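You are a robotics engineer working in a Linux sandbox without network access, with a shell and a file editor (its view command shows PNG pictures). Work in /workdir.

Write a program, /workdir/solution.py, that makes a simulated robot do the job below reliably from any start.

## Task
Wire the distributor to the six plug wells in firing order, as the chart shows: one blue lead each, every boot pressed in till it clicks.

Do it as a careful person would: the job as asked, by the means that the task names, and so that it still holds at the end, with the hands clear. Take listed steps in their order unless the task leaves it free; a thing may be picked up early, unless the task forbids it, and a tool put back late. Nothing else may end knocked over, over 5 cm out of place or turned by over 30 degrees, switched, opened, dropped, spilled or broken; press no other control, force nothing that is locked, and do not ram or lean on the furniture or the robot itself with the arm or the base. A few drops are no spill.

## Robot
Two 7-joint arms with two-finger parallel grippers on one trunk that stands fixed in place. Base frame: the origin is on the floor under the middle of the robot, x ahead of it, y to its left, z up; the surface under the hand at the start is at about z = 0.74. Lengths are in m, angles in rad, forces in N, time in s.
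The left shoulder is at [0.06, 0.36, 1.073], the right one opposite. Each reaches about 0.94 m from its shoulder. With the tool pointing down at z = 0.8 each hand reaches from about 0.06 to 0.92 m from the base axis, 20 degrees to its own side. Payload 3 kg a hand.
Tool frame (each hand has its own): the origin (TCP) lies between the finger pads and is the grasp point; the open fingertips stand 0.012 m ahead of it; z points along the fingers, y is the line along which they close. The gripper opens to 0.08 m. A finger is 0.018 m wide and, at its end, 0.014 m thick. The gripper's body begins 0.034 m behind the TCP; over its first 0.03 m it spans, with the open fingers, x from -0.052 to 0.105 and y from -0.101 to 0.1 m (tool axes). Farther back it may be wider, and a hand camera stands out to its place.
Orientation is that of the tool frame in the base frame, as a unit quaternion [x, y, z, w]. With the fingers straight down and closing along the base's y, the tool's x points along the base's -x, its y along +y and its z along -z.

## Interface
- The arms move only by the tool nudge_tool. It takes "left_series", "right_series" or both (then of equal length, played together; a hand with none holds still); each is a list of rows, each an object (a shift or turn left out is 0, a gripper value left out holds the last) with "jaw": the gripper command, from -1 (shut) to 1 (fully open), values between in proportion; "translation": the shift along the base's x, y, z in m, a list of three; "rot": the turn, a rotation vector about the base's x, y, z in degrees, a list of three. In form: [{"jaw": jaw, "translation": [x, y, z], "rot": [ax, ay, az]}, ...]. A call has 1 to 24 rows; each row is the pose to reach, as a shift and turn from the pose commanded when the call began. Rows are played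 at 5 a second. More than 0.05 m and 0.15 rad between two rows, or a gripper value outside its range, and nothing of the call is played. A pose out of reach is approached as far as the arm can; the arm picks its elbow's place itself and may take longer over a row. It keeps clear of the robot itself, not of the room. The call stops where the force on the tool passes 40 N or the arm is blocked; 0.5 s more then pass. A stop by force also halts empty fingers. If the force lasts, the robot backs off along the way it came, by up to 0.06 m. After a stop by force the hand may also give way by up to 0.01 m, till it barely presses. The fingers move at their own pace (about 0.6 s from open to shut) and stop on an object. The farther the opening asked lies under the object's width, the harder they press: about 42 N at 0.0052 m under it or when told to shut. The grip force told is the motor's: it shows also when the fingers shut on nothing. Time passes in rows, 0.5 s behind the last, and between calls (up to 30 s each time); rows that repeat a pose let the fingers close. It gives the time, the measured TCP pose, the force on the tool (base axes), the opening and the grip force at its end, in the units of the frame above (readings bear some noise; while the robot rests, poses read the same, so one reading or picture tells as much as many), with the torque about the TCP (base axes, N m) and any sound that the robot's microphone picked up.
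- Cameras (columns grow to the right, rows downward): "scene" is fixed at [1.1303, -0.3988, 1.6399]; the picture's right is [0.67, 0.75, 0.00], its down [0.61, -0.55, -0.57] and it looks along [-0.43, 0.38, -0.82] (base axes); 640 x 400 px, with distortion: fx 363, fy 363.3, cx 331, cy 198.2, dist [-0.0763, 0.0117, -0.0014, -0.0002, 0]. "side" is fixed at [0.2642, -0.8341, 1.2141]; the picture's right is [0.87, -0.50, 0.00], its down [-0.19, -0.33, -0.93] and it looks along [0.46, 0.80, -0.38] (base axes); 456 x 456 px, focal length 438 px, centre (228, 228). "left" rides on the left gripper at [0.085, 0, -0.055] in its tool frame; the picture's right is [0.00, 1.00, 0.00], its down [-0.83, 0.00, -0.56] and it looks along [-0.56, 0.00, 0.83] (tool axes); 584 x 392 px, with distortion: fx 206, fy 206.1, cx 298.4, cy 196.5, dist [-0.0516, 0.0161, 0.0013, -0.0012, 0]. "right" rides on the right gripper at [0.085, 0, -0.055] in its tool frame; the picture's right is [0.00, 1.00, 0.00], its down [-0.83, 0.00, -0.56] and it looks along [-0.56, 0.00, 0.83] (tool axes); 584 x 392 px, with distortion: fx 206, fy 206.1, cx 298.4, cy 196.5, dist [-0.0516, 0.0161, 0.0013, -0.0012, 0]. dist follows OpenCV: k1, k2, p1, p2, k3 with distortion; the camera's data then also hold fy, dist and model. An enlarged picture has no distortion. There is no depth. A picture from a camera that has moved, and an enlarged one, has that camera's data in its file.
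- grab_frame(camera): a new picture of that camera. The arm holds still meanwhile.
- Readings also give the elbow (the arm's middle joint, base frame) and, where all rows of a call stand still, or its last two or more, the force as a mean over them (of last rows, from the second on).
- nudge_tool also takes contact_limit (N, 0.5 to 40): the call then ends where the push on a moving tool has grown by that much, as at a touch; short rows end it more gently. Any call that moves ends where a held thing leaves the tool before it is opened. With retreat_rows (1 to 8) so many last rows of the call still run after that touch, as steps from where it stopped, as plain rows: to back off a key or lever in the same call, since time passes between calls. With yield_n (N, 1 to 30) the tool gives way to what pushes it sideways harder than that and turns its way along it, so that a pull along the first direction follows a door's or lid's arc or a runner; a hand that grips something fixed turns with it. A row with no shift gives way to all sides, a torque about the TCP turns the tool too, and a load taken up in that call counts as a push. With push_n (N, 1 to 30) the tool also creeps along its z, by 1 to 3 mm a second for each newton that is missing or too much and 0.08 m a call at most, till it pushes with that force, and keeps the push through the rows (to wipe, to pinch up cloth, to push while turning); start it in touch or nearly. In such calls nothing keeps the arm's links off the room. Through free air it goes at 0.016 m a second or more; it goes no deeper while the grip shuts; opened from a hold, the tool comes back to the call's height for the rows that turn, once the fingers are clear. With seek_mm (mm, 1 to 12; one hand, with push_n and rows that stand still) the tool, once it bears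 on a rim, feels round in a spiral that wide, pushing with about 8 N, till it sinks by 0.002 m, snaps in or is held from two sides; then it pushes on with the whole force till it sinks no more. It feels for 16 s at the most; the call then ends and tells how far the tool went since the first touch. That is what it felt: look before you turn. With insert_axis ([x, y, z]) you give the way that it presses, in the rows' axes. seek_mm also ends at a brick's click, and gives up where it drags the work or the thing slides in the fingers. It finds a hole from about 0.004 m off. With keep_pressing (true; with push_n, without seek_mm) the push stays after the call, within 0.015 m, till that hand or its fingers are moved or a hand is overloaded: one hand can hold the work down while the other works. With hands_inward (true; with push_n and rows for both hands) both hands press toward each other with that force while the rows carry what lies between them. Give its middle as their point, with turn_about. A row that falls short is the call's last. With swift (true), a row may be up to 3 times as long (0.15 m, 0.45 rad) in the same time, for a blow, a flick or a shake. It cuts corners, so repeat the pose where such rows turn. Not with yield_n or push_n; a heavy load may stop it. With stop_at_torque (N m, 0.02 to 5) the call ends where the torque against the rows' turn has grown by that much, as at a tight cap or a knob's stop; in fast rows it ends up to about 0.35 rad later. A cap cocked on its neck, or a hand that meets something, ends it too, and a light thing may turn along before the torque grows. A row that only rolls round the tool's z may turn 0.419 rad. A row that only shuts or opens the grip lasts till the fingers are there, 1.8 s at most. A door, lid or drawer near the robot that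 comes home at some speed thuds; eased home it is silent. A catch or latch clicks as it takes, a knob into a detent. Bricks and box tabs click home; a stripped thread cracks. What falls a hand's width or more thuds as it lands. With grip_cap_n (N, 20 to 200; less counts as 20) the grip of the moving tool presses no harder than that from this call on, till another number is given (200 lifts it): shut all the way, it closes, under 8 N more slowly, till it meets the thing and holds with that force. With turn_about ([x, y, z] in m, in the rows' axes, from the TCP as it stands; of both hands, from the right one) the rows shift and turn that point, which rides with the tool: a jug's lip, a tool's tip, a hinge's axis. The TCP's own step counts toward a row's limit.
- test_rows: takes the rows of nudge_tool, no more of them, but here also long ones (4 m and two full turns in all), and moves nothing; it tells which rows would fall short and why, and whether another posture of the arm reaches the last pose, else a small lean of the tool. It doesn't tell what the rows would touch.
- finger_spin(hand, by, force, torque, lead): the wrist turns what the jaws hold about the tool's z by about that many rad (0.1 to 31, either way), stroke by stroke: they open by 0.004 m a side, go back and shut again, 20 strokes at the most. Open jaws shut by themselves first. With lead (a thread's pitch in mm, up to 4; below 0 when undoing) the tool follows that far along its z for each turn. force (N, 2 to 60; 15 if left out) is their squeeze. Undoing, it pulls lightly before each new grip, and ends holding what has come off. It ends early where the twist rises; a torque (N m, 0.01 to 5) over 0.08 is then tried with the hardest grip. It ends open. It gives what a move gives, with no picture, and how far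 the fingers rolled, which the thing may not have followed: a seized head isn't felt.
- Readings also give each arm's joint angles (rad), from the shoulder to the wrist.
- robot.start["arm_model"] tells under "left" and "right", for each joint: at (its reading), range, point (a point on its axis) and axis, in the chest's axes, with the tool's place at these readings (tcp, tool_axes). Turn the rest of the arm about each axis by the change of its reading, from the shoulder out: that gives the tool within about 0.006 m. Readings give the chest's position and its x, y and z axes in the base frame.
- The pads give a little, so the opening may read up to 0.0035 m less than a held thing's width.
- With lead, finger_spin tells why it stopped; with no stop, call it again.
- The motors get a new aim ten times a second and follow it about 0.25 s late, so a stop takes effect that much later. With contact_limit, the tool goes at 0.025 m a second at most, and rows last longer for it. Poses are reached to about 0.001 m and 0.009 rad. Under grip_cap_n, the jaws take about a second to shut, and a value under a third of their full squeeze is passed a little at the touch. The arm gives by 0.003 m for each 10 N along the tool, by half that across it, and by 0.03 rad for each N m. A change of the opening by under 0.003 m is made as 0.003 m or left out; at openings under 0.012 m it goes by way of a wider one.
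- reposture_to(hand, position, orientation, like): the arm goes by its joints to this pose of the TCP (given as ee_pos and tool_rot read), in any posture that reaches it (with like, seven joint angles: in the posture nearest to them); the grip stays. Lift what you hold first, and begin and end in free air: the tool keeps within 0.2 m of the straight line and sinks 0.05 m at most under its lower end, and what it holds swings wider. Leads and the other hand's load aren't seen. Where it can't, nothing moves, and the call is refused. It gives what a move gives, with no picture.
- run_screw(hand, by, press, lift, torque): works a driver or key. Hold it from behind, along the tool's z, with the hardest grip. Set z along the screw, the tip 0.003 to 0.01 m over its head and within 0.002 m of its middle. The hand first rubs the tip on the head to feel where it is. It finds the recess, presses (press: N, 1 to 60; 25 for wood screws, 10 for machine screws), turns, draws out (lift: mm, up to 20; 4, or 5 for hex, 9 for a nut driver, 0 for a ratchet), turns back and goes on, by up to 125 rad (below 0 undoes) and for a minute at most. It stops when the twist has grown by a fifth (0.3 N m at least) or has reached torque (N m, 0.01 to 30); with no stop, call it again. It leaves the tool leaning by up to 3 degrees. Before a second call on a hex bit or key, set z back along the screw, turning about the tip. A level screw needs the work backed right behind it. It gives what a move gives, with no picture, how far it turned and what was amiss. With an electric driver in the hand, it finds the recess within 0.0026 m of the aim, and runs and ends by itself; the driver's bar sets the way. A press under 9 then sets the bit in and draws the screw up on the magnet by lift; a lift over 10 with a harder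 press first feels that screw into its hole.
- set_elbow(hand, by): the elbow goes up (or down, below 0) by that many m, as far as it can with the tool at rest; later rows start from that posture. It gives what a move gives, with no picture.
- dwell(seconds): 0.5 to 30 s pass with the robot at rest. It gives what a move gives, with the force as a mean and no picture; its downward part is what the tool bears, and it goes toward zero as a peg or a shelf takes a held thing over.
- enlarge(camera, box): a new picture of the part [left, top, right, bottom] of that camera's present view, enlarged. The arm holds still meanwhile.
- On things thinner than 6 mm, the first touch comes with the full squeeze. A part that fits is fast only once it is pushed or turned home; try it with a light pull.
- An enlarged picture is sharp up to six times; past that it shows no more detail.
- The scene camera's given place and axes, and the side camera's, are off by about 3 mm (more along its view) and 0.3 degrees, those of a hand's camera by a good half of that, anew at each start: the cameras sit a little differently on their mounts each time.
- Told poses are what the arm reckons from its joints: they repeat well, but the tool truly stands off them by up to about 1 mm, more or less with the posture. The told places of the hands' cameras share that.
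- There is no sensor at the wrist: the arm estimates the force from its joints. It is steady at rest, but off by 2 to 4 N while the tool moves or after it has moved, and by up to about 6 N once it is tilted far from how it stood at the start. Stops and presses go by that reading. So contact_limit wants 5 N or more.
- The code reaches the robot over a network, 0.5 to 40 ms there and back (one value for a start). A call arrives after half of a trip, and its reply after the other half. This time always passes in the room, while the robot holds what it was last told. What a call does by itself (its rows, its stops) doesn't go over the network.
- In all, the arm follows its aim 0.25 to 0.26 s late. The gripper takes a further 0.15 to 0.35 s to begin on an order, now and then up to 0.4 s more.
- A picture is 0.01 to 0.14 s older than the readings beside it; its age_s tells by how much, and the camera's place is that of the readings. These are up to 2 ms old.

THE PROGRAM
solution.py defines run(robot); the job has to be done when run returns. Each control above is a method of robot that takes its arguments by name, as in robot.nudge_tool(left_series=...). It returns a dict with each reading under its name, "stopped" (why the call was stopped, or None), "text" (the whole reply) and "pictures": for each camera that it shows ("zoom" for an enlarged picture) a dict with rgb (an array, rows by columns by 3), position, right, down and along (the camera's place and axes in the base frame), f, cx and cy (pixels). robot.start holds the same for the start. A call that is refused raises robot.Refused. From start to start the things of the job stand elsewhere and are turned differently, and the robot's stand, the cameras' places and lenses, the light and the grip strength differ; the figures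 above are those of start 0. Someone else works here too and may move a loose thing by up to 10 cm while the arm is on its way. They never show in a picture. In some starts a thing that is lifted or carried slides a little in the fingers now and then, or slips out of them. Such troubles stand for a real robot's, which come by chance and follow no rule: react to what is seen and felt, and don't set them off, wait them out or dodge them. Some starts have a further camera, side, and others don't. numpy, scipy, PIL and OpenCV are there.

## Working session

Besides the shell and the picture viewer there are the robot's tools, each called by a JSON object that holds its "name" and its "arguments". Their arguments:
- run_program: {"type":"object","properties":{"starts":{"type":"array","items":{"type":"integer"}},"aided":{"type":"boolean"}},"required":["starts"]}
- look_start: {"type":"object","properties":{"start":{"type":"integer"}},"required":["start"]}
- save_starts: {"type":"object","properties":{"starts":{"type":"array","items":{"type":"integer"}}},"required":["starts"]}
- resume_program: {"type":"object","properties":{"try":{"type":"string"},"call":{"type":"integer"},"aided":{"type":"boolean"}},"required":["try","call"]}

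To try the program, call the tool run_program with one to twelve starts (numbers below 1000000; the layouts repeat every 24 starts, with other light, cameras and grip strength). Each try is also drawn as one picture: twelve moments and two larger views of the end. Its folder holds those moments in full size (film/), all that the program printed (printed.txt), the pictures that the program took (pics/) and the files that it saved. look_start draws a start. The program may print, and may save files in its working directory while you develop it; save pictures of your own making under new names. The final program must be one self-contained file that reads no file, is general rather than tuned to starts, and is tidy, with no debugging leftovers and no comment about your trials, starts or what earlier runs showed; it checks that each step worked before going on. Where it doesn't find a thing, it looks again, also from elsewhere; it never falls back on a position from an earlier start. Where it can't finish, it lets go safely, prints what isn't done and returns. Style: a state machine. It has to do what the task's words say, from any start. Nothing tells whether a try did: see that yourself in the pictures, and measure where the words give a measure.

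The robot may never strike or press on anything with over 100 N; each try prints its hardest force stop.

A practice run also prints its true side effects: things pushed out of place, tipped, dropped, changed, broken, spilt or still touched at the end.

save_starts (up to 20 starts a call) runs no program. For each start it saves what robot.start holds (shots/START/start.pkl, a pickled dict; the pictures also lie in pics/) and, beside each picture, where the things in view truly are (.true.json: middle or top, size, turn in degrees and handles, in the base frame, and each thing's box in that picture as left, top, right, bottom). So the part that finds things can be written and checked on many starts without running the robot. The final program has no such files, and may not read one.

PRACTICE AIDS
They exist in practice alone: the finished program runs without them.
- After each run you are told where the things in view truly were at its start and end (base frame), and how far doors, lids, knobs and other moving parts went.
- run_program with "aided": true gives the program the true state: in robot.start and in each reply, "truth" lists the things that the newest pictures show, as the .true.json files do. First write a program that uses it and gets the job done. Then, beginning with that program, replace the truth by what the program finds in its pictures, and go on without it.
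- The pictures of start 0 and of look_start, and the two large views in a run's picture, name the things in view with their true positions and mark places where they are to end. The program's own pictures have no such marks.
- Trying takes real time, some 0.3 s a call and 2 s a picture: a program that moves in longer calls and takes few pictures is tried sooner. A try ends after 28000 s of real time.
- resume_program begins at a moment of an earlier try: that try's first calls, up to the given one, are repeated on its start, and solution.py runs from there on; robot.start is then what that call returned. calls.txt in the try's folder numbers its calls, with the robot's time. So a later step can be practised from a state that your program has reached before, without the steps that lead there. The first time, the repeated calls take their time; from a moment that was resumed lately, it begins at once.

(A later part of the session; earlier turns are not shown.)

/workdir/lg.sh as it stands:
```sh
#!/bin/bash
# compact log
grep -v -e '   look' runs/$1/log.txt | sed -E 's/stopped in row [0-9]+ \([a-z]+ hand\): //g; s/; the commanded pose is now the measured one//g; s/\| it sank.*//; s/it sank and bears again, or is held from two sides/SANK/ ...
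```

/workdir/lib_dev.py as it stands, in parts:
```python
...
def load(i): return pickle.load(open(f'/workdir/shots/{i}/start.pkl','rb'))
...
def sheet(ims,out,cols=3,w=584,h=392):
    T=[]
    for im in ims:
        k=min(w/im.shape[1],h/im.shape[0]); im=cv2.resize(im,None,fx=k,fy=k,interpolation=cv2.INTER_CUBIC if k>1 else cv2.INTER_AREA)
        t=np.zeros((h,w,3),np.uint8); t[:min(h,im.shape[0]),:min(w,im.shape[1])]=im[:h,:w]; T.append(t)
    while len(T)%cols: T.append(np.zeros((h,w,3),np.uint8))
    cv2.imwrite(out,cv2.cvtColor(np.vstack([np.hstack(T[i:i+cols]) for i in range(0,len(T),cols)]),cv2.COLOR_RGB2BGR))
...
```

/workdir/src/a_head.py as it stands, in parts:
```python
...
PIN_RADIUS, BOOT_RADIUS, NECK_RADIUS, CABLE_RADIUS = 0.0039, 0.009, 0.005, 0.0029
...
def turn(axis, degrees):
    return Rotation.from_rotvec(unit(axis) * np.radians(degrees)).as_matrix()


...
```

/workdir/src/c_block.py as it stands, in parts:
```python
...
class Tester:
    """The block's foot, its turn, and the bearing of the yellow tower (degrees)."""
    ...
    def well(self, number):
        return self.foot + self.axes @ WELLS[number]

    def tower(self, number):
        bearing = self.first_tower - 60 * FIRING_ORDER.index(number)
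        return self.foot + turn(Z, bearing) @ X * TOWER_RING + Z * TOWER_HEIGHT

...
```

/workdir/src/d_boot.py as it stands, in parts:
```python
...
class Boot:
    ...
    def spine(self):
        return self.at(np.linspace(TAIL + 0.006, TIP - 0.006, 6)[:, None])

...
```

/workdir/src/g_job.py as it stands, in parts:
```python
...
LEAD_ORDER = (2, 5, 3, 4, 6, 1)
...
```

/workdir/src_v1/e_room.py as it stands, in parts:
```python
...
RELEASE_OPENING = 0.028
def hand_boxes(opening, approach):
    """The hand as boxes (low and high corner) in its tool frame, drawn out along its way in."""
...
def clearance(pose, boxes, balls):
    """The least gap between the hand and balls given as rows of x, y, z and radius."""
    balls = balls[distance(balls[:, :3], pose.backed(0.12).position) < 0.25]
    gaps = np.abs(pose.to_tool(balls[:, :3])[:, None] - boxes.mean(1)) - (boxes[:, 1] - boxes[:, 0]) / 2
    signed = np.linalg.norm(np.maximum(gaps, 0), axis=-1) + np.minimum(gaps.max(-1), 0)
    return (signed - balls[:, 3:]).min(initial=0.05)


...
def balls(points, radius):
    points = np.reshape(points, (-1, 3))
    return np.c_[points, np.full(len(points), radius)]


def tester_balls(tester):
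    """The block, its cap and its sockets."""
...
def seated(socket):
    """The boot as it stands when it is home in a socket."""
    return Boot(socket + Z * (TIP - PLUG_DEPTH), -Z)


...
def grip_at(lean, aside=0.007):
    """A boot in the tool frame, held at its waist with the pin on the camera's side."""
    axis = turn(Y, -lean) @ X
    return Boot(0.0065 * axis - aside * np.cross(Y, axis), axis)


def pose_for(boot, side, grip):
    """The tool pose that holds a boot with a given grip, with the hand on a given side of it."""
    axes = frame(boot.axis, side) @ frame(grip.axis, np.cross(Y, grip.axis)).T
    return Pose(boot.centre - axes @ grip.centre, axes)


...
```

```bash
cd /workdir && cat > t10.py <<'E'
from dev import *
T=Tester([0.6,0,0.74],0,150)
boxes = np.concatenate([hand_boxes(RELEASE_OPENING, 0.05), hand_boxes(2 * BOOT_RADIUS, 0)[:2]])
done=[]
for n in LEAD_ORDER:
    fixed=np.concatenate([tester_balls(T),balls([seated(s).spine() for s in done],BOOT_RADIUS)])
    print('tower',n,'   swing -40..40 (positive: hand toward -y)')
    for lean in (41,44,47,50,54):
        g=grip_at(lean)
        print('  ',lean,[round(1000*clearance(pose_for(seated(T.tower(n)),turn(Z,s)@-X,g),boxes,fixed),1) for s in range(-40,41,10)], 'camera only',[round(1000*clearance(pose_for(seated(T.tower(n)),turn(Z,s)@-X,g),hand_boxes(0.02,0)[6:8],fixed),1) for s in range(-40,41,10)])
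    done+=[T.tower(n),T.well(n)]
E
python t10.py | sed 's/np.float64//g; s/[()]//g'; grep -h -B4 'pressed.*bearing -\?1[5-8]' runs/01[567]*/log.txt | grep -c .; for r in runs/01[567]*; do awk '/== plug_tower/{l=$4} /== plug_well/{l=0} /held 2/{if(!f){g=$0;f=1}else f=0} /pressed/{if(l==2||l==5){match(g,/lean [0-9.]+/); printf "%s:%s/%s/%s ", l, substr(g,RSTART+5,RLENGTH-5),$5,substr($3,1,1)}}' $r/log.txt; echo " $r"; done | cut -c1-150
```

```text
tower 2    swing -40..40 positive: hand toward -y
   41 [-6.9, -1.1, 3.6, 3.8, 4.3, 2.7, -2.5, -3.7, -2.8] camera only [-6.9, -1.1, 10.6, 6.7, 5.4, 2.7, -2.5, -3.7, -2.8]
   44 [-3.4, -0.5, 3.5, 3.6, 4.0, 3.1, -3.1, -4.2, -3.4] camera only [-3.4, -0.5, 11.3, 7.0, 5.7, 3.1, -3.1, -4.2, -3.4]
   47 [0.5, 1.7, 3.6, 3.5, 3.8, 3.5, -2.1, -3.2, -2.4] camera only [0.5, 1.7, 12.4, 8.2, 6.9, 4.2, -2.1, -3.2, -2.4]
   50 [3.7, 3.6, 3.8, 3.6, 3.8, 3.6, 2.3, 1.2, 2.0] camera only [6.7, 7.2, 14.6, 10.8, 9.6, 7.3, 2.3, 1.2, 2.0]
   54 [3.8, 4.0, 4.2, 3.9, 3.9, 3.9, 4.2, 4.0, 3.8] camera only [15.3, 15.6, 18.6, 15.4, 14.5, 12.6, 8.2, 7.3, 8.0]
tower 5    swing -40..40 positive: hand toward -y
   41 [-11.8, -7.2, -3.8, -1.6, 2.5, 1.9, 3.6, -1.1, -6.9] camera only [-2.8, -3.7, -2.5, 2.7, 5.4, 6.7, 10.6, -1.1, -6.9]
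   44 [-11.8, -7.2, -3.8, -1.6, 2.0, 3.6, 3.5, -0.5, -3.4] camera only [-3.4, -4.2, -3.1, 3.1, 5.7, 7.0, 11.3, -0.5, -3.4]
   47 [-10.7, -7.2, -3.8, -1.7, 1.5, 3.5, 3.6, 1.7, 0.5] camera only [-2.4, -3.2, -2.1, 4.2, 6.9, 8.2, 12.4, 1.7, 0.5]
   50 [-9.5, -7.2, -3.8, -1.7, 1.1, 3.6, 3.8, 3.6, 3.7] camera only [2.0, 1.2, 2.3, 7.3, 9.6, 10.8, 14.6, 7.2, 6.7]
   54 [-7.9, -7.2, -3.8, -1.7, 0.5, 3.9, 4.2, 4.0, 3.8] camera only [8.0, 7.3, 8.2, 12.6, 14.5, 15.4, 18.6, 15.6, 15.3]
tower 3    swing -40..40 positive: hand toward -y
   41 [4.0, 3.6, 3.6, 3.8, 4.3, 3.8, 3.6, 3.5, -4.0] camera only [11.1, 20.2, 26.7, 34.1, 36.4, 33.8, 17.8, 3.5, -4.0]
   44 [3.8, 3.5, 3.5, 3.6, 4.0, 3.6, 3.5, 3.5, 0.6] camera only [11.6, 21.4, 30.1, 37.2, 42.1, 35.4, 20.0, 6.5, 0.6]
   47 [3.6, 3.5, 3.6, 3.5, 3.8, 3.5, 3.6, 3.5, 3.6] camera only [12.7, 22.4, 33.7, 40.4, 45.2, 37.5, 22.9, 10.4, 5.3]
   50 [3.7, 3.6, 3.8, 3.6, 3.8, 3.6, 3.8, 3.6, 3.7] camera only [14.8, 24.0, 37.1, 43.7, 47.6, 39.8, 26.2, 14.7, 10.1]
   54 [3.8, 4.0, 4.2, 3.9, 3.9, 3.9, 4.2, 4.0, 3.8] camera only [18.8, 27.0, 39.3, 46.7, 49.9, 43.4, 30.9, 20.7, 16.7]
tower 4    swing -40..40 positive: hand toward -y
   41 [-4.0, 3.5, 3.6, 3.8, 4.3, 3.8, 1.6, -9.4, -4.9] camera only [-4.0, 3.5, 17.8, 33.8, 36.4, 34.1, 26.7, 20.2, 11.1]
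   44 [0.6, 3.5, 3.5, 3.6, 4.0, 3.6, 2.0, -8.5, -2.5] camera only [0.6, 6.5, 20.0, 35.4, 42.1, 37.2, 30.1, 21.4, 11.6]
   47 [3.6, 3.5, 3.6, 3.5, 3.8, 3.5, 2.5, -7.4, -0.1] camera only [5.3, 10.4, 22.9, 37.5, 45.2, 40.4, 33.7, 22.4, 12.7]
   50 [3.7, 3.6, 3.8, 3.6, 3.8, 3.6, 3.0, -6.1, 2.2] camera only [10.1, 14.7, 26.2, 39.8, 47.6, 43.7, 37.1, 24.0, 14.8]
   54 [3.8, 4.0, 4.2, 3.9, 3.9, 3.9, 3.8, -3.5, 3.8] camera only [16.7, 20.7, 30.9, 43.4, 49.9, 46.7, 39.3, 27.0, 18.8]
tower 6    swing -40..40 positive: hand toward -y
   41 [4.0, 3.6, 3.6, 3.8, 4.3, 3.8, 3.6, 3.6, 4.0] camera only [36.8, 44.6, 50.0, 50.0, 50.0, 50.0, 50.0, 44.9, 31.5]
   44 [3.8, 3.5, 3.5, 3.6, 4.0, 3.6, 3.5, 3.5, 3.8] camera only [42.3, 49.8, 50.0, 50.0, 50.0, 50.0, 50.0, 48.9, 33.0]
   47 [3.6, 3.5, 3.6, 3.5, 3.8, 3.5, 3.6, 3.5, 3.6] camera only [47.8, 50.0, 50.0, 50.0, 50.0, 50.0, 50.0, 50.0, 35.0]
   50 [3.7, 3.6, 3.8, 3.6, 3.8, 3.6, 3.8, 3.6, 3.7] camera only [50.0, 50.0, 50.0, 50.0, 50.0, 50.0, 50.0, 50.0, 37.4]
   54 [3.8, 4.0, 4.2, 3.9, 3.9, 3.9, 4.2, 4.0, 3.8] camera only [50.0, 50.0, 50.0, 50.0, 50.0, 50.0, 50.0, 50.0, 41.1]
tower 1    swing -40..40 positive: hand toward -y
   41 [4.0, 3.6, -0.2, 3.8, 2.5, -1.6, -3.8, -7.2, -11.8] camera only [29.8, 44.1, 50.0, 50.0, 50.0, 48.9, 42.2, 35.7, 29.4]
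   44 [3.8, 3.5, 2.0, 3.6, 2.0, -1.6, -3.8, -7.2, -11.8] camera only [30.4, 44.8, 50.0, 50.0, 50.0, 48.4, 42.0, 35.8, 29.7]
   47 [3.6, 3.5, 3.6, 3.5, 1.5, -1.7, -3.8, -7.2, -10.7] camera only [31.2, 45.6, 50.0, 50.0, 50.0, 48.0, 41.9, 35.9, 30.1]
   50 [3.7, 3.6, 3.8, 3.6, 1.1, -1.7, -3.8, -7.2, -9.5] camera only [32.2, 46.5, 50.0, 50.0, 50.0, 47.6, 41.8, 36.1, 30.5]
   54 [3.8, 4.0, 4.2, 3.9, 0.5, -1.7, -3.8, -7.2, -7.9] camera only [33.8, 47.9, 50.0, 50.0, 50.0, 47.1, 41.7, 36.5, 31.2]
675
2:47.1/180/T 5:46.1/179/T  runs/015_start0
2:47.6/-179/T 5:48.9/180/T  runs/015_start14
2:46.7/180/T 5:45.6/178/T  runs/016_start25
2:47.2/180/T 5:45.4/178/T  runs/016_start28
2:43.7/-179/T 5:46.5/179/T  runs/016_start31
2:47.4/-180/T 5:45.4/179/T  runs/016_start35
2:49.6/180/T 5:47.2/180/T  runs/017_start26
2:50.7/-180/T 5:44.5/178/F 5:44.5/179/F 5:44.1/179/F 5:44.1/178/F 5:47.4/179/T 2:45.8/51/F 2:45.8/51/F 2:45.6/51/F 2:45.6/51/T  runs/017_start27
2:48.9/-180/T 5:46.9/180/T  runs/017_start29
2:47.0/-180/T 5:47.5/-168/F 5:47.5/-165/F 5:46.7/-180/T  runs/017_start30
2:46.4/-180/T 5:47.9/179/T  runs/017_start32
2:45.5/180/T 5:47.8/-169/F 5:47.8/-168/F 5:50.2/-171/T  runs/017_start33
 runs/017_start34
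2:44.9/-179/T 5:49.9/179/T  runs/017_start36
2:45.9/180/T 5:45.1/179/T  runs/017_start37
2:44.8/-179/T 5:50.3/-170/T  runs/017_start39
2:50.7/-180/T 5:47.1/180/T  runs/017_start41
2:45.4/180/T 5:46.2/179/T  runs/017_start45
```

```bash
cd /workdir && cat > solution.py <<'E'
import numpy as np, pickle
def run(robot):
    s=robot.start
    print({k:s[k] for k in ('right_ee_pos','right_tool_rot','right_contact_force','right_ft_torque')})
    p0=pickle.load(open('/workdir/runs/017_start33/start.pkl','rb'))['pictures']
    P=np.array(s['right_ee_pos'])+[-0.03,0,0.02]
    for c in p0:
        if c in('left','right'): robot.grab_frame(camera=c); continue
        p=p0[c]; d=P-p['position']; z=d@p['along']; u=p['cx']+p['f']*(d@p['right'])/z; v=p['cy']+p['f']*(d@p['down'])/z; r=p['f']*0.13/z
        robot.enlarge(camera=c,box=[int(u-r*1.3),int(v-r),int(u+r*1.3),int(v+r)])
E
```

```text
(no output)
```

{"name": "resume_program", "arguments": {"try": "017_start33", "call": 92}}

```text
start 33: the program ran to its end; ended at 145 s after 4 calls; force stops 0; side effects: ig lead a is still touched; ig lead b is still touched; ig lead is still touched; ig lead is still touched; picture: runs/018_start33/film.png
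truly, at the start (base frame, m): ignition lead middle [0.523, -0.221, 0.745]; lead boot middle [0.373, -0.232, 0.749], turned -83.0 degrees; lead boot middle [0.671, -0.196, 0.749], turned -83.0 degrees; ignition lead middle [0.581, -0.301, 0.745]; lead boot middle [0.432, -0.324, 0.749], turned -79.0 degrees; lead boot middle [0.728, -0.265, 0.749], turned -79.0 degrees; ignition lead middle [0.512, -0.364, 0.745]; lead boot middle [0.366, -0.329, 0.749], turned -101.0 degrees; lead boot middle [0.661, -0.387, 0.749], turned -101.0 degrees; ignition lead middle [0.468, 0.172, 0.745]; lead boot middle [0.327, 0.118, 0.749], turned -72.0 degrees; lead boot middle [0.613, 0.213, 0.749], turned -72.0 degrees; ignition lead middle [0.577, 0.298, 0.745]; lead boot middle [0.428, 0.28, 0.749], turned -85.0 degrees; lead boot middle [0.728, 0.304, 0.749], turned -85.0 degrees; ignition lead middle [0.473, 0.336, 0.745]
truly, at the end (base frame, m): ignition lead middle [0.523, -0.221, 0.745]; lead boot middle [0.373, -0.232, 0.749], turned -83.0 degrees; lead boot middle [0.671, -0.196, 0.749], turned -83.0 degrees; ignition lead middle [0.581, -0.301, 0.745]; lead boot middle [0.432, -0.324, 0.749], turned -79.0 degrees; lead boot middle [0.728, -0.265, 0.749], turned -79.0 degrees; ignition lead middle [0.574, -0.063, 0.917]; lead boot middle [0.531, -0.137, 0.842], turned -4.0 degrees; lead boot middle [0.57, 0.003, 0.854], turned 51.0 degrees; ignition lead middle [0.468, 0.172, 0.745]; lead boot middle [0.327, 0.118, 0.749], turned -72.0 degrees; lead boot middle [0.613, 0.213, 0.749], turned -72.0 degrees; ignition lead middle [0.563, 0.035, 0.971]; lead boot middle [0.549, 0.137, 0.96], turned 180.0 degrees; lead boot middle [0.568, -0.041, 0.859], turned 134.0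 degrees; ignition lead middle [0.473, 0.336, 0.745]
{'right_ee_pos': [0.5621, -0.0412, 0.8662], 'right_tool_rot': [-0.118, 0.924, -0.024, 0.362], 'right_contact_force': [0.0, -0.1, 1.7], 'right_ft_torque': [0.11, 0.1, 0.19]}
```

```bash
cd /workdir && ls runs/018_start33/pics; python - <<'E'
from dev import *
ims=[cv2.imread(f)[...,::-1].copy() for f in sorted(glob.glob('runs/018_start33/pics/*.png')) if not os.path.basename(f).startswith('000')]
sheet(ims,'v/a.png',2,780,560)
E
```

```text
116_zoom.json
116_zoom.png
117_right.json
117_right.png
118_left.json
118_left.png
119_zoom.json
119_zoom.png
```

View /workdir/v/a.png

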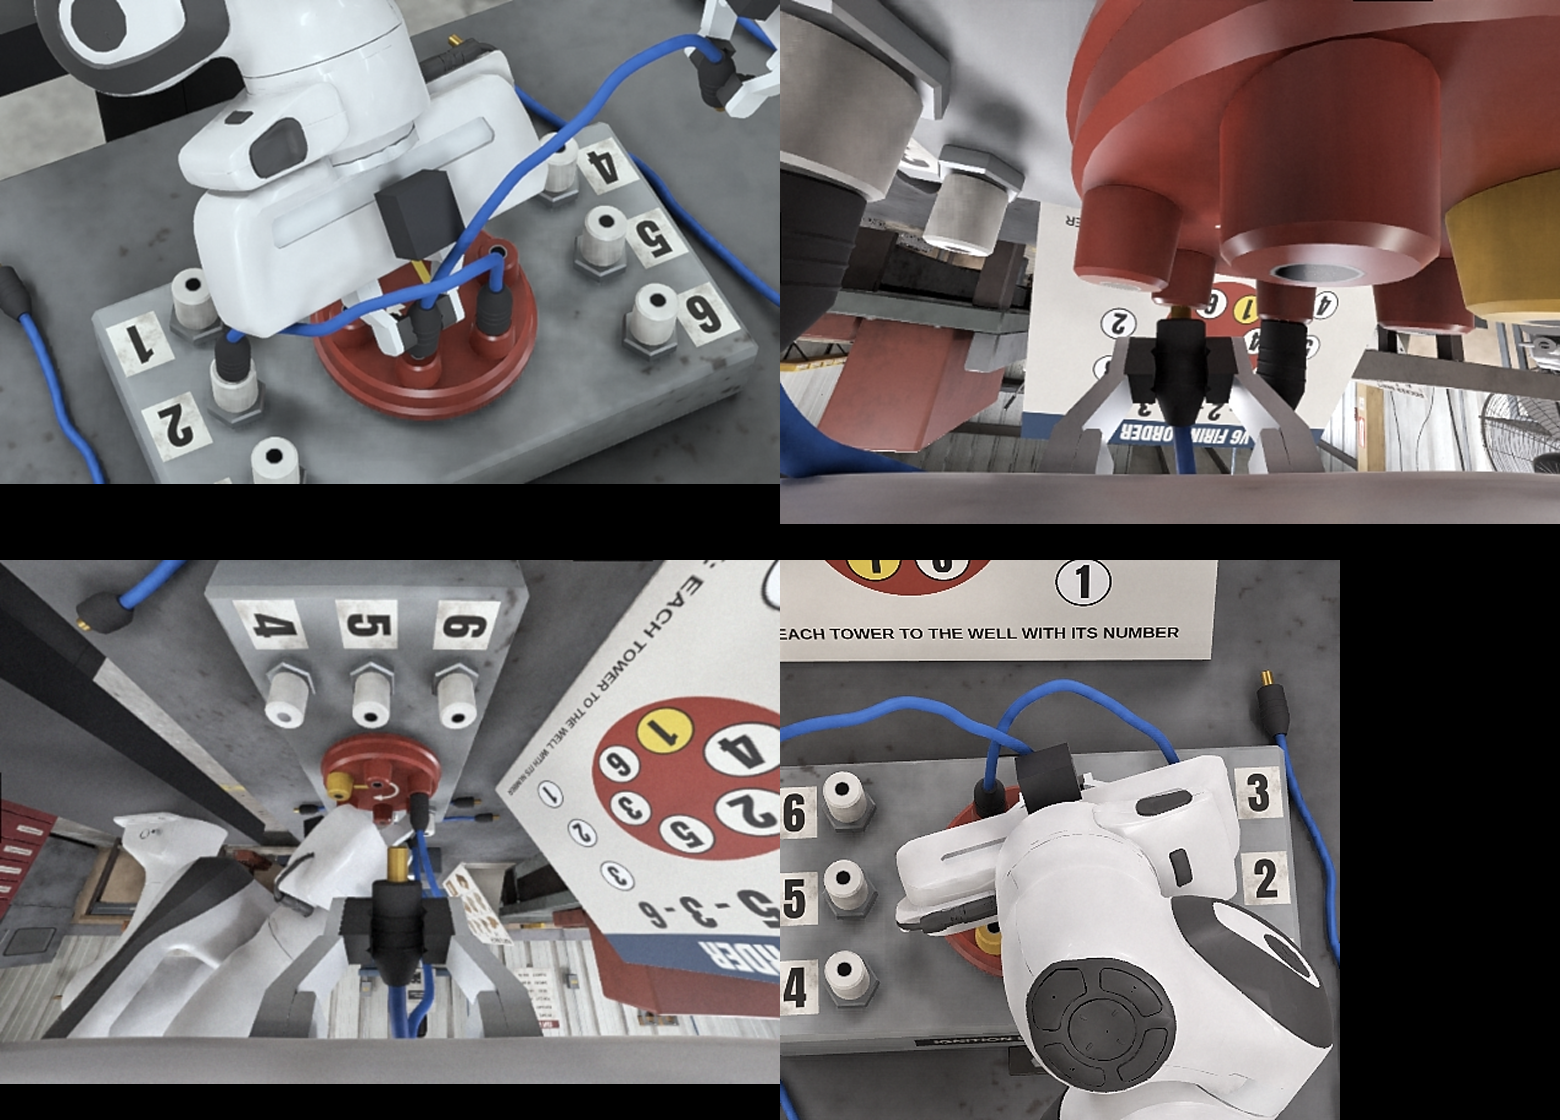

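```bash
cd /workdir && python - <<'E'
from dev import *
ims=[cv2.imread(f)[...,::-1].copy() for f in sorted(glob.glob('runs/017_start27/film/*.png'))[5:11]]
ims=[im[100:330,180:520] for im in ims]
sheet(ims,'v/a.png',3,520,352)
E
./lg.sh 017_start27 250 | grep -v -e '   grip' -e '   boot' -e lying -e '== rec' -e '== pres' -e '== catch' -e held -e SANK | sed -n '/plug_well lead 6/,$p' | cut -c1-130 | sed -n '1,8p;48,80p'
```

```text
== plug_well lead 6 call 271 t 425
   pressed 277 False bearing 90 tip-socket [-0.0017  0.0057  0.0012] F [1.7, 1.1, 3.4] q [-0.318, 0.799, 0.574, 1.78, 1.016, 0.834
   pressed 278 False bearing 90 tip-socket [-0.0012  0.0155 -0.0116] F [0.9, 2.2, 3.1] q [-0.356, 0.841, 0.59, 1.777, 1.031, 0.845
   SETBACK 279 no click {'left': (([0.689 , 0.1269, 0.8725]), 0.0172, [1.9, 0.6, -0.1]), 'right': (([ 0.5103, -0.3498,  1.0585]), 
== plug_well lead 6 call 280 t 456
   ! 286 ['l'] None went: [0.0022, 0.0086, -0.0049]
   pressed 286 False bearing 92 tip-socket [0.0032 0.0073 0.0016] F [-7.1, 5.8, 11.0] q [-0.414, 0.871, 0.654, 1.777, 1.087, 0.853
   pressed 287 False bearing 93 tip-socket [ 0.0037  0.0135 -0.0118] F [0.7, 0.3, 6.5] q [-0.459, 0.925, 0.679, 1.78, 1.127, 0.857
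   pressed 421 False bearing 90 tip-socket [-0.0052  0.0063  0.0001] F [1.2, 0.1, 3.5] q [0.04, 0.66, 0.206, 1.803, 1.124, 0.852, 
   pressed 422 False bearing 89 tip-socket [-0.0045  0.0158 -0.0133] F [0.6, 0.4, 3.7] q [0.002, 0.698, 0.22, 1.784, 1.122, 0.883,
   SETBACK 423 no click {'left': (([0.6853, 0.1234, 0.8714]), 0.0175, [1.3, 1.3, -0.6]), 'right': (([ 0.5104, -0.3501,  1.0586]), 
== plug_well lead 6 call 424 t 832
   SETBACK 426 the grip will not do {'left': (([0.6856, 0.1797, 0.9133]), 0.0277, [1.1, 0.9, -0.7]), 'right': (([ 0.5105, -0.35  ,
== unplug lead 6 call 430 t 844
   ! 436 ['r'] None heard: pop
== plug_tower lead 6 call 447 t 876
   pressed 457 True bearing 180 tip-socket [-0.0001  0.0004 -0.0127] F [0.9, 0.7, 2.6] q [-1.527, -0.934, 1.977, 2.251, -0.808, -0
== plug_well lead 6 call 460 t 895
   pressed 466 False bearing 90 tip-socket [0.0004 0.0096 0.0003] F [0.8, 0.6, 2.9] q [0.312, 0.67, -0.127, 1.763, 1.274, 1.002, -
   pressed 467 False bearing 90 tip-socket [-0.0016  0.0179 -0.014 ] F [-0.9, 2.0, 6.5] q [0.26, 0.698, -0.091, 1.758, 1.276, 1.01
   SETBACK 468 no click {'left': (([0.6886, 0.1257, 0.8701]), 0.0179, [1.7, 0.3, 1.3]), 'right': (([ 0.51  , -0.3491,  1.0587]), 0
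== plug_well lead 6 call 469 t 925
   pressed 475 False bearing 90 tip-socket [0.0006 0.0088 0.0001] F [0.6, 0.6, 5.3] q [0.248, 0.679, -0.063, 1.754, 1.264, 1.007, 
   pressed 476 False bearing 90 tip-socket [-0.0015  0.0099  0.0001] F [1.5, 1.9, 4.7] q [0.237, 0.665, -0.047, 1.778, 1.276, 0.98
   SETBACK 477 no click {'left': (([0.6878, 0.1171, 0.8836]), 0.0179, [0.8, 1.6, -1.0]), 'right': (([ 0.51  , -0.3492,  1.0587]), 
== plug_well lead 6 call 478 t 945
   pressed 484 False bearing 91 tip-socket [0.0043 0.0047 0.0048] F [2.4, 1.6, 3.9] q [0.339, 0.641, -0.087, 1.761, 1.098, 0.855, 
   ! 485 ['l'] None went: [0.0008, -0.0025, -0.0049]
   pressed 485 False bearing 94 tip-socket [ 0.0054 -0.0007 -0.0002] F [6.8, -5.2, 9.4] q [0.267, 0.658, -0.019, 1.768, 1.196, 0.8
   SETBACK 486 the arm fell short {'left': (([0.6935, 0.1075, 0.8808]), 0.0175, [0.7, 1.7, 0.2]), 'right': (([ 0.51  , -0.3491,  1
== plug_well lead 6 call 487 t 977
   SETBACK 489 the grip will not do {'left': (([0.6905, 0.1576, 0.9291]), 0.0277, [0.9, 1.8, 1.0]), 'right': (([ 0.51  , -0.3491, 
== unplug lead 6 call 493 t 988
   ! 499 ['r'] None heard: pop
== plug_tower lead 6 call 510 t 1021
   pressed 520 True bearing 179 tip-socket [-0.0001 -0.0002 -0.0126] F [0.2, -2.0, -0.4] q [-1.532, -0.923, 1.979, 2.234, -0.873, 
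== plug_well lead 6 call 523 t 1039
   pressed 529 True bearing 90 tip-socket [ 0.0002  0.0007 -0.0126] F [1.0, 1.6, 5.8] q [0.696, 0.759, -0.536, 1.735, 1.398, 1.084
== find_lead lead 1 call 532 t 1056
== pick lead 1 call 537 t 1058
   plan right [ 0.4475 -0.2573  0.749 ] [-0.99 -0.17  0.  ] 0.82 tcp [ 0.4539 -0.2562  0.757 ] z [-0.66 -0.11 -0.74] x [-0.73 -0.1
```

View /workdir/v/a.png

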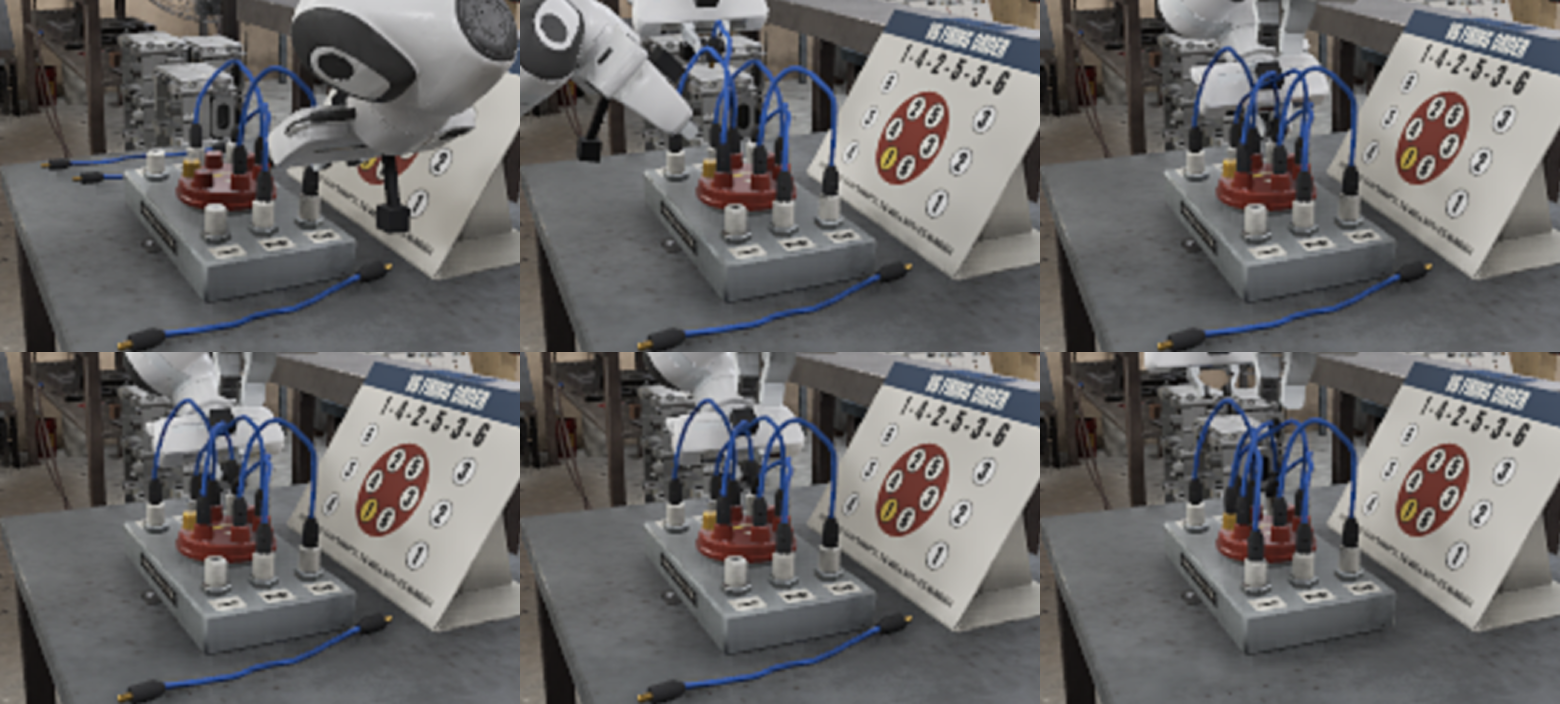

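```bash
cd /workdir && wc -l src/*.py && cat build.sh && cat src/a_head.py src/b_view.py src/c_block.py
```

```text
  103 src/a_head.py
   64 src/b_view.py
  146 src/c_block.py
  171 src/d_boot.py
  128 src/e_room.py
  101 src/f_rig.py
  420 src/g_job.py
   80 src/z_debug.py
 1213 total
#!/bin/bash
cd /workdir
if [ "$1" = final ]; then cat src/[a-y]_*.py > solution.py; else cat src/*_*.py > solution.py; [ -n "$1" ] && echo "$1" >> solution.py; fi
python -c "import ast;ast.parse(open('solution.py').read())"; wc -l solution.py
"""Wires the distributor to the six plug wells, one lead after the other.

The hand on the well's side lifts a lead by one boot and the other hand takes the
hanging end out of the air. That end goes into the tower, the first into the well.
"""
from collections import Counter
from itertools import combinations, product

import cv2
import numpy as np
from scipy.optimize import least_squares
from scipy.spatial.transform import Rotation

X, Y, Z = np.eye(3)
HANDS = ("left", "right")
SIDE = {"left": 1.0, "right": -1.0}
OTHER = {"left": "right", "right": "left"}
FINGERS_DOWN = np.diag([-1.0, 1.0, -1.0])
CAMERA_AT = np.array([0.085, 0.0, -0.055])
TABLE_Z = 0.74
WORK_AREA = np.array([0.6, 0.0, TABLE_Z])  # the middle of what the arms reach on the table

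# The chart: towers clockwise from the yellow one, wells 1-3 right and 4-6 left.
FIRING_ORDER = (1, 4, 2, 5, 3, 6)

# The tester, from the middle of its foot.
BLOCK_HALF = np.array([0.093, 0.175])
BLOCK_HEIGHT = 0.046
CAP_RADIUS, CAP_HEIGHT = 0.065, 0.082
TOWER_RING, TOWER_HEIGHT = 0.046, 0.102
WELLS = {n + 1: np.array([0.06 * (n % 3 - 1), 0.118 if n > 2 else -0.118, 0.09]) for n in range(6)}
HOLE_RADIUS, SOCKET_RADIUS = 0.0045, 0.012

# The chart's board, which leans back, and the red disc on it.
CHART_HALF_WIDTH, CHART_SLANT, CHART_LEAN = 0.2125, 0.3, 30
DISC_UP, DISC_RADIUS = 0.127, 0.071

# A boot, along its axis from its middle toward the pin.
TIP, FACE, TAIL = 0.0245, 0.0116, -0.0246
PIN_RADIUS, BOOT_RADIUS, NECK_RADIUS, CABLE_RADIUS = 0.0039, 0.009, 0.005, 0.0029
PLUG_DEPTH, CABLE_LENGTH = 0.013, 0.255


def unit(v):
    v = np.asarray(v, float)
    return v / np.maximum(np.linalg.norm(v, axis=-1, keepdims=True), 1e-9)


def turn(axis, degrees):
    return Rotation.from_rotvec(unit(axis) * np.radians(degrees)).as_matrix()


def angle_between(a, b):
    return np.degrees(np.arccos(np.clip(np.sum(unit(a) * unit(b), -1), -1, 1)))


def ramp(value, low, high):
    return np.clip((value - low) / (high - low), 0, 1)


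def grid(*axes):
    return np.stack(np.meshgrid(*axes, indexing="ij"), -1)


def distance(a, b):
    return np.linalg.norm(np.asarray(a) - b, axis=-1)


def frame(first, second):
    """Right-handed axes: one along the first direction, the next as near as can be to the second."""
    third = unit(np.cross(first, second))
    return np.stack([unit(first), np.cross(third, unit(first)), third], 1)


class Pose:
    """The place and axes of a tool."""

    def __init__(self, position, axes):
        self.position, self.axes = np.array(position, float), axes

    def shifted(self, by):
        return Pose(self.position + by, self.axes)

    def backed(self, by):
        return self.shifted(-by * self.axes[:, 2])

    def raised(self, height):
        return self.shifted(Z * max(height - self.position[2], 0))

    def to_base(self, points):
        return self.position + points @ self.axes.T

    def to_tool(self, points):
        return (points - self.position) @ self.axes

    def turn_to(self, other):
        return Rotation.from_matrix(other.axes @ self.axes.T).as_rotvec()

    def toward(self, other, share):
        return Pose(self.position + share * (other.position - self.position),
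                    Rotation.from_rotvec(share * self.turn_to(other)).as_matrix() @ self.axes)


# ---------------------------------------------------------------- pictures

class View:
    """A picture with its camera's place, corrected for the mounting error."""

    def __init__(self, picture, mount=np.zeros(6), gains=np.ones(3)):
        self.picture = picture
        self.place(mount)
        self.rgb = cv2.GaussianBlur(picture["rgb"].astype(np.float32), (0, 0), 0.7) * gains.astype(np.float32)
        r, g, b = self.rgb.transpose(2, 0, 1)
        total = r + g + b + 20
        self.grey = (r + g + b) / 3
        self.blue = ramp((b - r) / total, 0.17, 0.31)
        self.brass = ramp((g - b) / total, 0.045, 0.11) * ramp((r - g) / total, 0.0, 0.04)
        self.red = ramp((r - g) / total, 0.08, 0.18) * (1 - self.brass)
        self.shade = -np.log(self.grey + 8)

    def place(self, mount):
        axes = np.stack([self.picture[k] for k in ("right", "down", "along")], 1)
        self.position = self.picture["position"] + axes @ mount[:3]
        self.axes = axes @ Rotation.from_rotvec(mount[3:]).as_matrix()

    def project(self, points):
        p = self.picture
        local = (np.asarray(points) - self.position) @ self.axes
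        depth = np.maximum(local[..., 2], 1e-3)
        x, y = local[..., 0] / depth, local[..., 1] / depth
        if "dist" in p:
            k1, k2, p1, p2, k3 = p["dist"]
            r = np.minimum(x * x + y * y, 4.0)
            gain = 1 + k1 * r + k2 * r ** 2 + k3 * r ** 3
            x, y = (x * gain + 2 * p1 * x * y + p2 * (r + 2 * x * x),
                    y * gain + p1 * (r + 2 * y * y) + 2 * p2 * x * y)
        return np.stack([p["f"] * x + p["cx"], p.get("fy", p["f"]) * y + p["cy"]], -1)

    def rays(self, pixels):
        """Lines of sight of an enlarged picture, which has no distortion."""
        p = self.picture
        xy = (np.asarray(pixels, float) - [p["cx"], p["cy"]]) / p["f"]
        return unit(np.concatenate([xy, np.ones_like(xy[..., :1])], -1) @ self.axes.T)

    def shows(self, points, border=0):
        uv = self.project(points)
        return np.all((uv >= border) & (uv <= np.array(self.grey.shape[::-1]) - 1 - border), -1)

    def sample(self, image, points):
        """The image's values where a two-dimensional array of points appears."""
        uv = np.clip(self.project(points), -1e4, 1e4).astype(np.float32)
        return cv2.remap(image, uv[..., 0], uv[..., 1], cv2.INTER_LINEAR, borderMode=cv2.BORDER_REPLICATE)


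def white_gains(picture):
    """Channel gains that make the mostly grey workshop neutral."""
    rgb = picture["rgb"].reshape(-1, 3).astype(float) + 1
    grey = rgb.mean(1, keepdims=True)
    return np.median((grey / rgb)[(grey[:, 0] > 40) & (grey[:, 0] < 230)], 0)


def level_patch(centre, half, step):
    """A level square of points round a centre."""
    ticks = np.arange(-round(half / step), round(half / step) + 1) * step
    return centre + grid(ticks, ticks, [0.0])[:, :, 0]


# ---------------------------------------------------------------- the tester

class Tester:
    """The block's foot, its turn, and the bearing of the yellow tower (degrees)."""

    def __init__(self, foot, yaw, first_tower):
        self.foot, self.yaw, self.first_tower = np.array(foot, float), yaw, first_tower
        self.axes = turn(Z, yaw)

    def well(self, number):
        return self.foot + self.axes @ WELLS[number]

    def tower(self, number):
        bearing = self.first_tower - 60 * FIRING_ORDER.index(number)
        return self.foot + turn(Z, bearing) @ X * TOWER_RING + Z * TOWER_HEIGHT

    def sockets(self):
        return np.array([self.tower(n) for n in WELLS] + [self.well(n) for n in WELLS])


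def cap_candidates(views):
    """Places where the pictures agree on a red disc of the cap's size, best first."""
    step = 0.003
    points = level_patch(WORK_AREA + Z * CAP_HEIGHT, 0.42, step)
    radius = np.linalg.norm(level_patch(np.zeros(3), 1.4 * CAP_RADIUS, step), axis=-1)
    disc, ring = radius < CAP_RADIUS, (radius > 1.1 * CAP_RADIUS) & (radius < 1.4 * CAP_RADIUS)
    kernel = disc / disc.sum() - ring / ring.sum()
    votes = np.zeros(points.shape[:2], np.float32)
    for view in views:
        red = view.sample(view.red, points) * view.shows(points)
        votes += np.maximum(cv2.filter2D(red, -1, kernel), 0) ** 2
    found = []
    while votes.max() > 0.1 and len(found) < 3:
        best = points[np.unravel_index(votes.argmax(), votes.shape)]
        found.append(np.array([best[0], best[1], TABLE_Z]))
        votes[np.linalg.norm(points - best, axis=-1) < 0.09] = 0
    return found


def hole_response(view, points, step):
    """How much each point of a level patch looks like the middle of a socket's hole."""
    offset = (np.linalg.norm(level_patch(np.zeros(3), 0.007, step), axis=-1) - HOLE_RADIUS) / max(step, 0.0004)
    weight = np.exp(-offset ** 2 / 2)
    kernel = weight * (offset - np.average(offset, weights=weight))
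    response = cv2.filter2D(-view.sample(view.shade, points), -1, kernel / np.abs(kernel).sum())
    return response * view.shows(points, 8)


def match_tester(view, foot):
    """The tester near a guessed foot, from the pattern of its twelve holes, or None."""
    step, reach, half = 0.001, 45, 200

    def best_fit(height, patterns):
        response = hole_response(view, level_patch(foot + Z * height, half * step, step), step)
        response = cv2.dilate(np.clip(response, 0, 0.15), np.ones((3, 3), np.uint8))
        response = cv2.GaussianBlur(response, (0, 0), 0.8)
        sums = np.array([sum(response[i - reach:i + reach + 1, j - reach:j + reach + 1]
                             for i, j in np.rint(pattern[:, :2] / step).astype(int) + half)
                         for pattern in patterns])
        return sums / 6

    yaws, bearings = np.arange(-45, 45, 0.5), np.arange(0, 60, 1.5)
    wells = best_fit(WELLS[1][2], [np.array(list(WELLS.values())) @ turn(Z, yaw).T for yaw in yaws])
    towers = best_fit(TOWER_HEIGHT, [np.array([turn(Z, b + 60 * k) @ X * TOWER_RING for k in range(6)])
                                     for b in bearings])
    both = wells.max(0) + towers.max(0)
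    i, j = np.unravel_index(both.argmax(), both.shape)
    if wells[:, i, j].max() < 0.07:
        return None
    foot = foot + np.array([i - reach, j - reach, 0]) * step
    six = bearings[towers[:, i, j].argmax()] + 60 * np.arange(6)
    rim = np.array([turn(Z, a) @ X * 0.008 for a in range(0, 360, 20)])
    tops = np.array([foot + turn(Z, b) @ X * TOWER_RING + Z * TOWER_HEIGHT for b in six])
    yellow = view.sample(view.brass, np.concatenate([tops[:, None] + rim, tops[:, None] + rim - 0.008 * Z], 1)).mean(1)
    if yellow.max() < 0.2 + np.sort(yellow)[-2]:
        return None
    return Tester(foot, yaws[wells[:, i, j].argmax()], six[yellow.argmax()])


def hole_pixels(view, tester):
    """The socket holes that a picture shows clearly: (socket index, pixel)."""
    step, found = 0.0002, []
    for index, socket in enumerate(tester.sockets()):
        points = level_patch(socket, 0.014, step)
        response = hole_response(view, points, step)[35:-35, 35:-35]
        if response.max() > 0.1:
            i, j = np.unravel_index(response.argmax(), response.shape)
            found.append((index, view.project(points[i + 35, j + 35])))
    return found


def looks_empty(view, socket):
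    """Whether the light ring round a socket's hole shows, which a seated boot would cover."""
    red = np.ascontiguousarray(view.rgb[..., 0])
    ring = socket + np.array([[turn(Z, a) @ X * 0.007 for a in range(0, 360, 30)]])
    return np.median(view.sample(red, ring)) > 0.7 * np.percentile(red, 75)


def calibrate(tester, sightings):
    """Fits the tester and both hand cameras' mounting errors to (hand, view, holes) sightings."""

    def unpack(v):
        return (Tester(tester.foot + v[:3], tester.yaw + np.degrees(v[3]), tester.first_tower + np.degrees(v[4])),
                {"left": v[5:11], "right": v[11:17]})

    def residuals(v):
        fitted, mounts = unpack(v)
        sockets = fitted.sockets()
        errors = [[(fitted.foot[2] - TABLE_Z) / 0.0003]]
        for hand, view, holes in sightings:
            view.place(mounts[hand])
            for index, pixel in holes:
                scale = np.linalg.norm(sockets[index] - view.position) / view.picture["f"]
                errors.append((view.project(sockets[index]) - pixel) * scale / 0.0005)
        errors += [mount / np.repeat([0.0015, 0.002], 3) for mount in mounts.values()]
        return np.concatenate(errors)

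    return unpack(least_squares(residuals, np.zeros(17), loss="soft_l1", x_scale=0.001).x)


def find_chart(view, foot):
    """Points all over the chart's board, which stands behind the tester; none if it is not seen."""

    def on_board(across_and_up):
        return np.reshape(across_and_up, (-1, 2)) @ [Y, turn(Y, CHART_LEAN) @ Z]

    def border(grow):
        sides = grid([-CHART_HALF_WIDTH - grow, CHART_HALF_WIDTH + grow], np.linspace(0.03, 0.21, 5))
        return np.concatenate([on_board(sides), on_board(grid(np.linspace(-0.19, 0.19, 10), [-grow]))])

    def circle(radius):
        return on_board([(turn(Z, a) @ X * radius)[:2] + [0, DISC_UP] for a in range(0, 360, 30)])

    places = foot + grid(np.arange(0.1, 0.36, 0.006), np.arange(-0.25, 0.25, 0.006), [0]).reshape(-1, 1, 3)
    fits = []
    for yaw in range(-36, 37, 2):
        axes = turn(Z, yaw)
        outside, inside = (view.sample(view.shade, places + border(grow) @ axes.T) for grow in (0.007, -0.007))
        disc, rim = (view.sample(view.red, places + circle(DISC_RADIUS + grow) @ axes.T) for grow in (-0.006, 0.008))
        scores = np.tanh((outside - inside) / 0.3).mean(1) + (disc - rim).mean(1)
        fits.append((scores.max(), places[scores.argmax()], axes))
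    score, place, axes = max(fits, key=lambda fit: fit[0])
    board = grid(np.linspace(-CHART_HALF_WIDTH, CHART_HALF_WIDTH, 36), np.linspace(0, CHART_SLANT, 24))
    return place + on_board(board) @ axes.T if score > 0.9 else []
```

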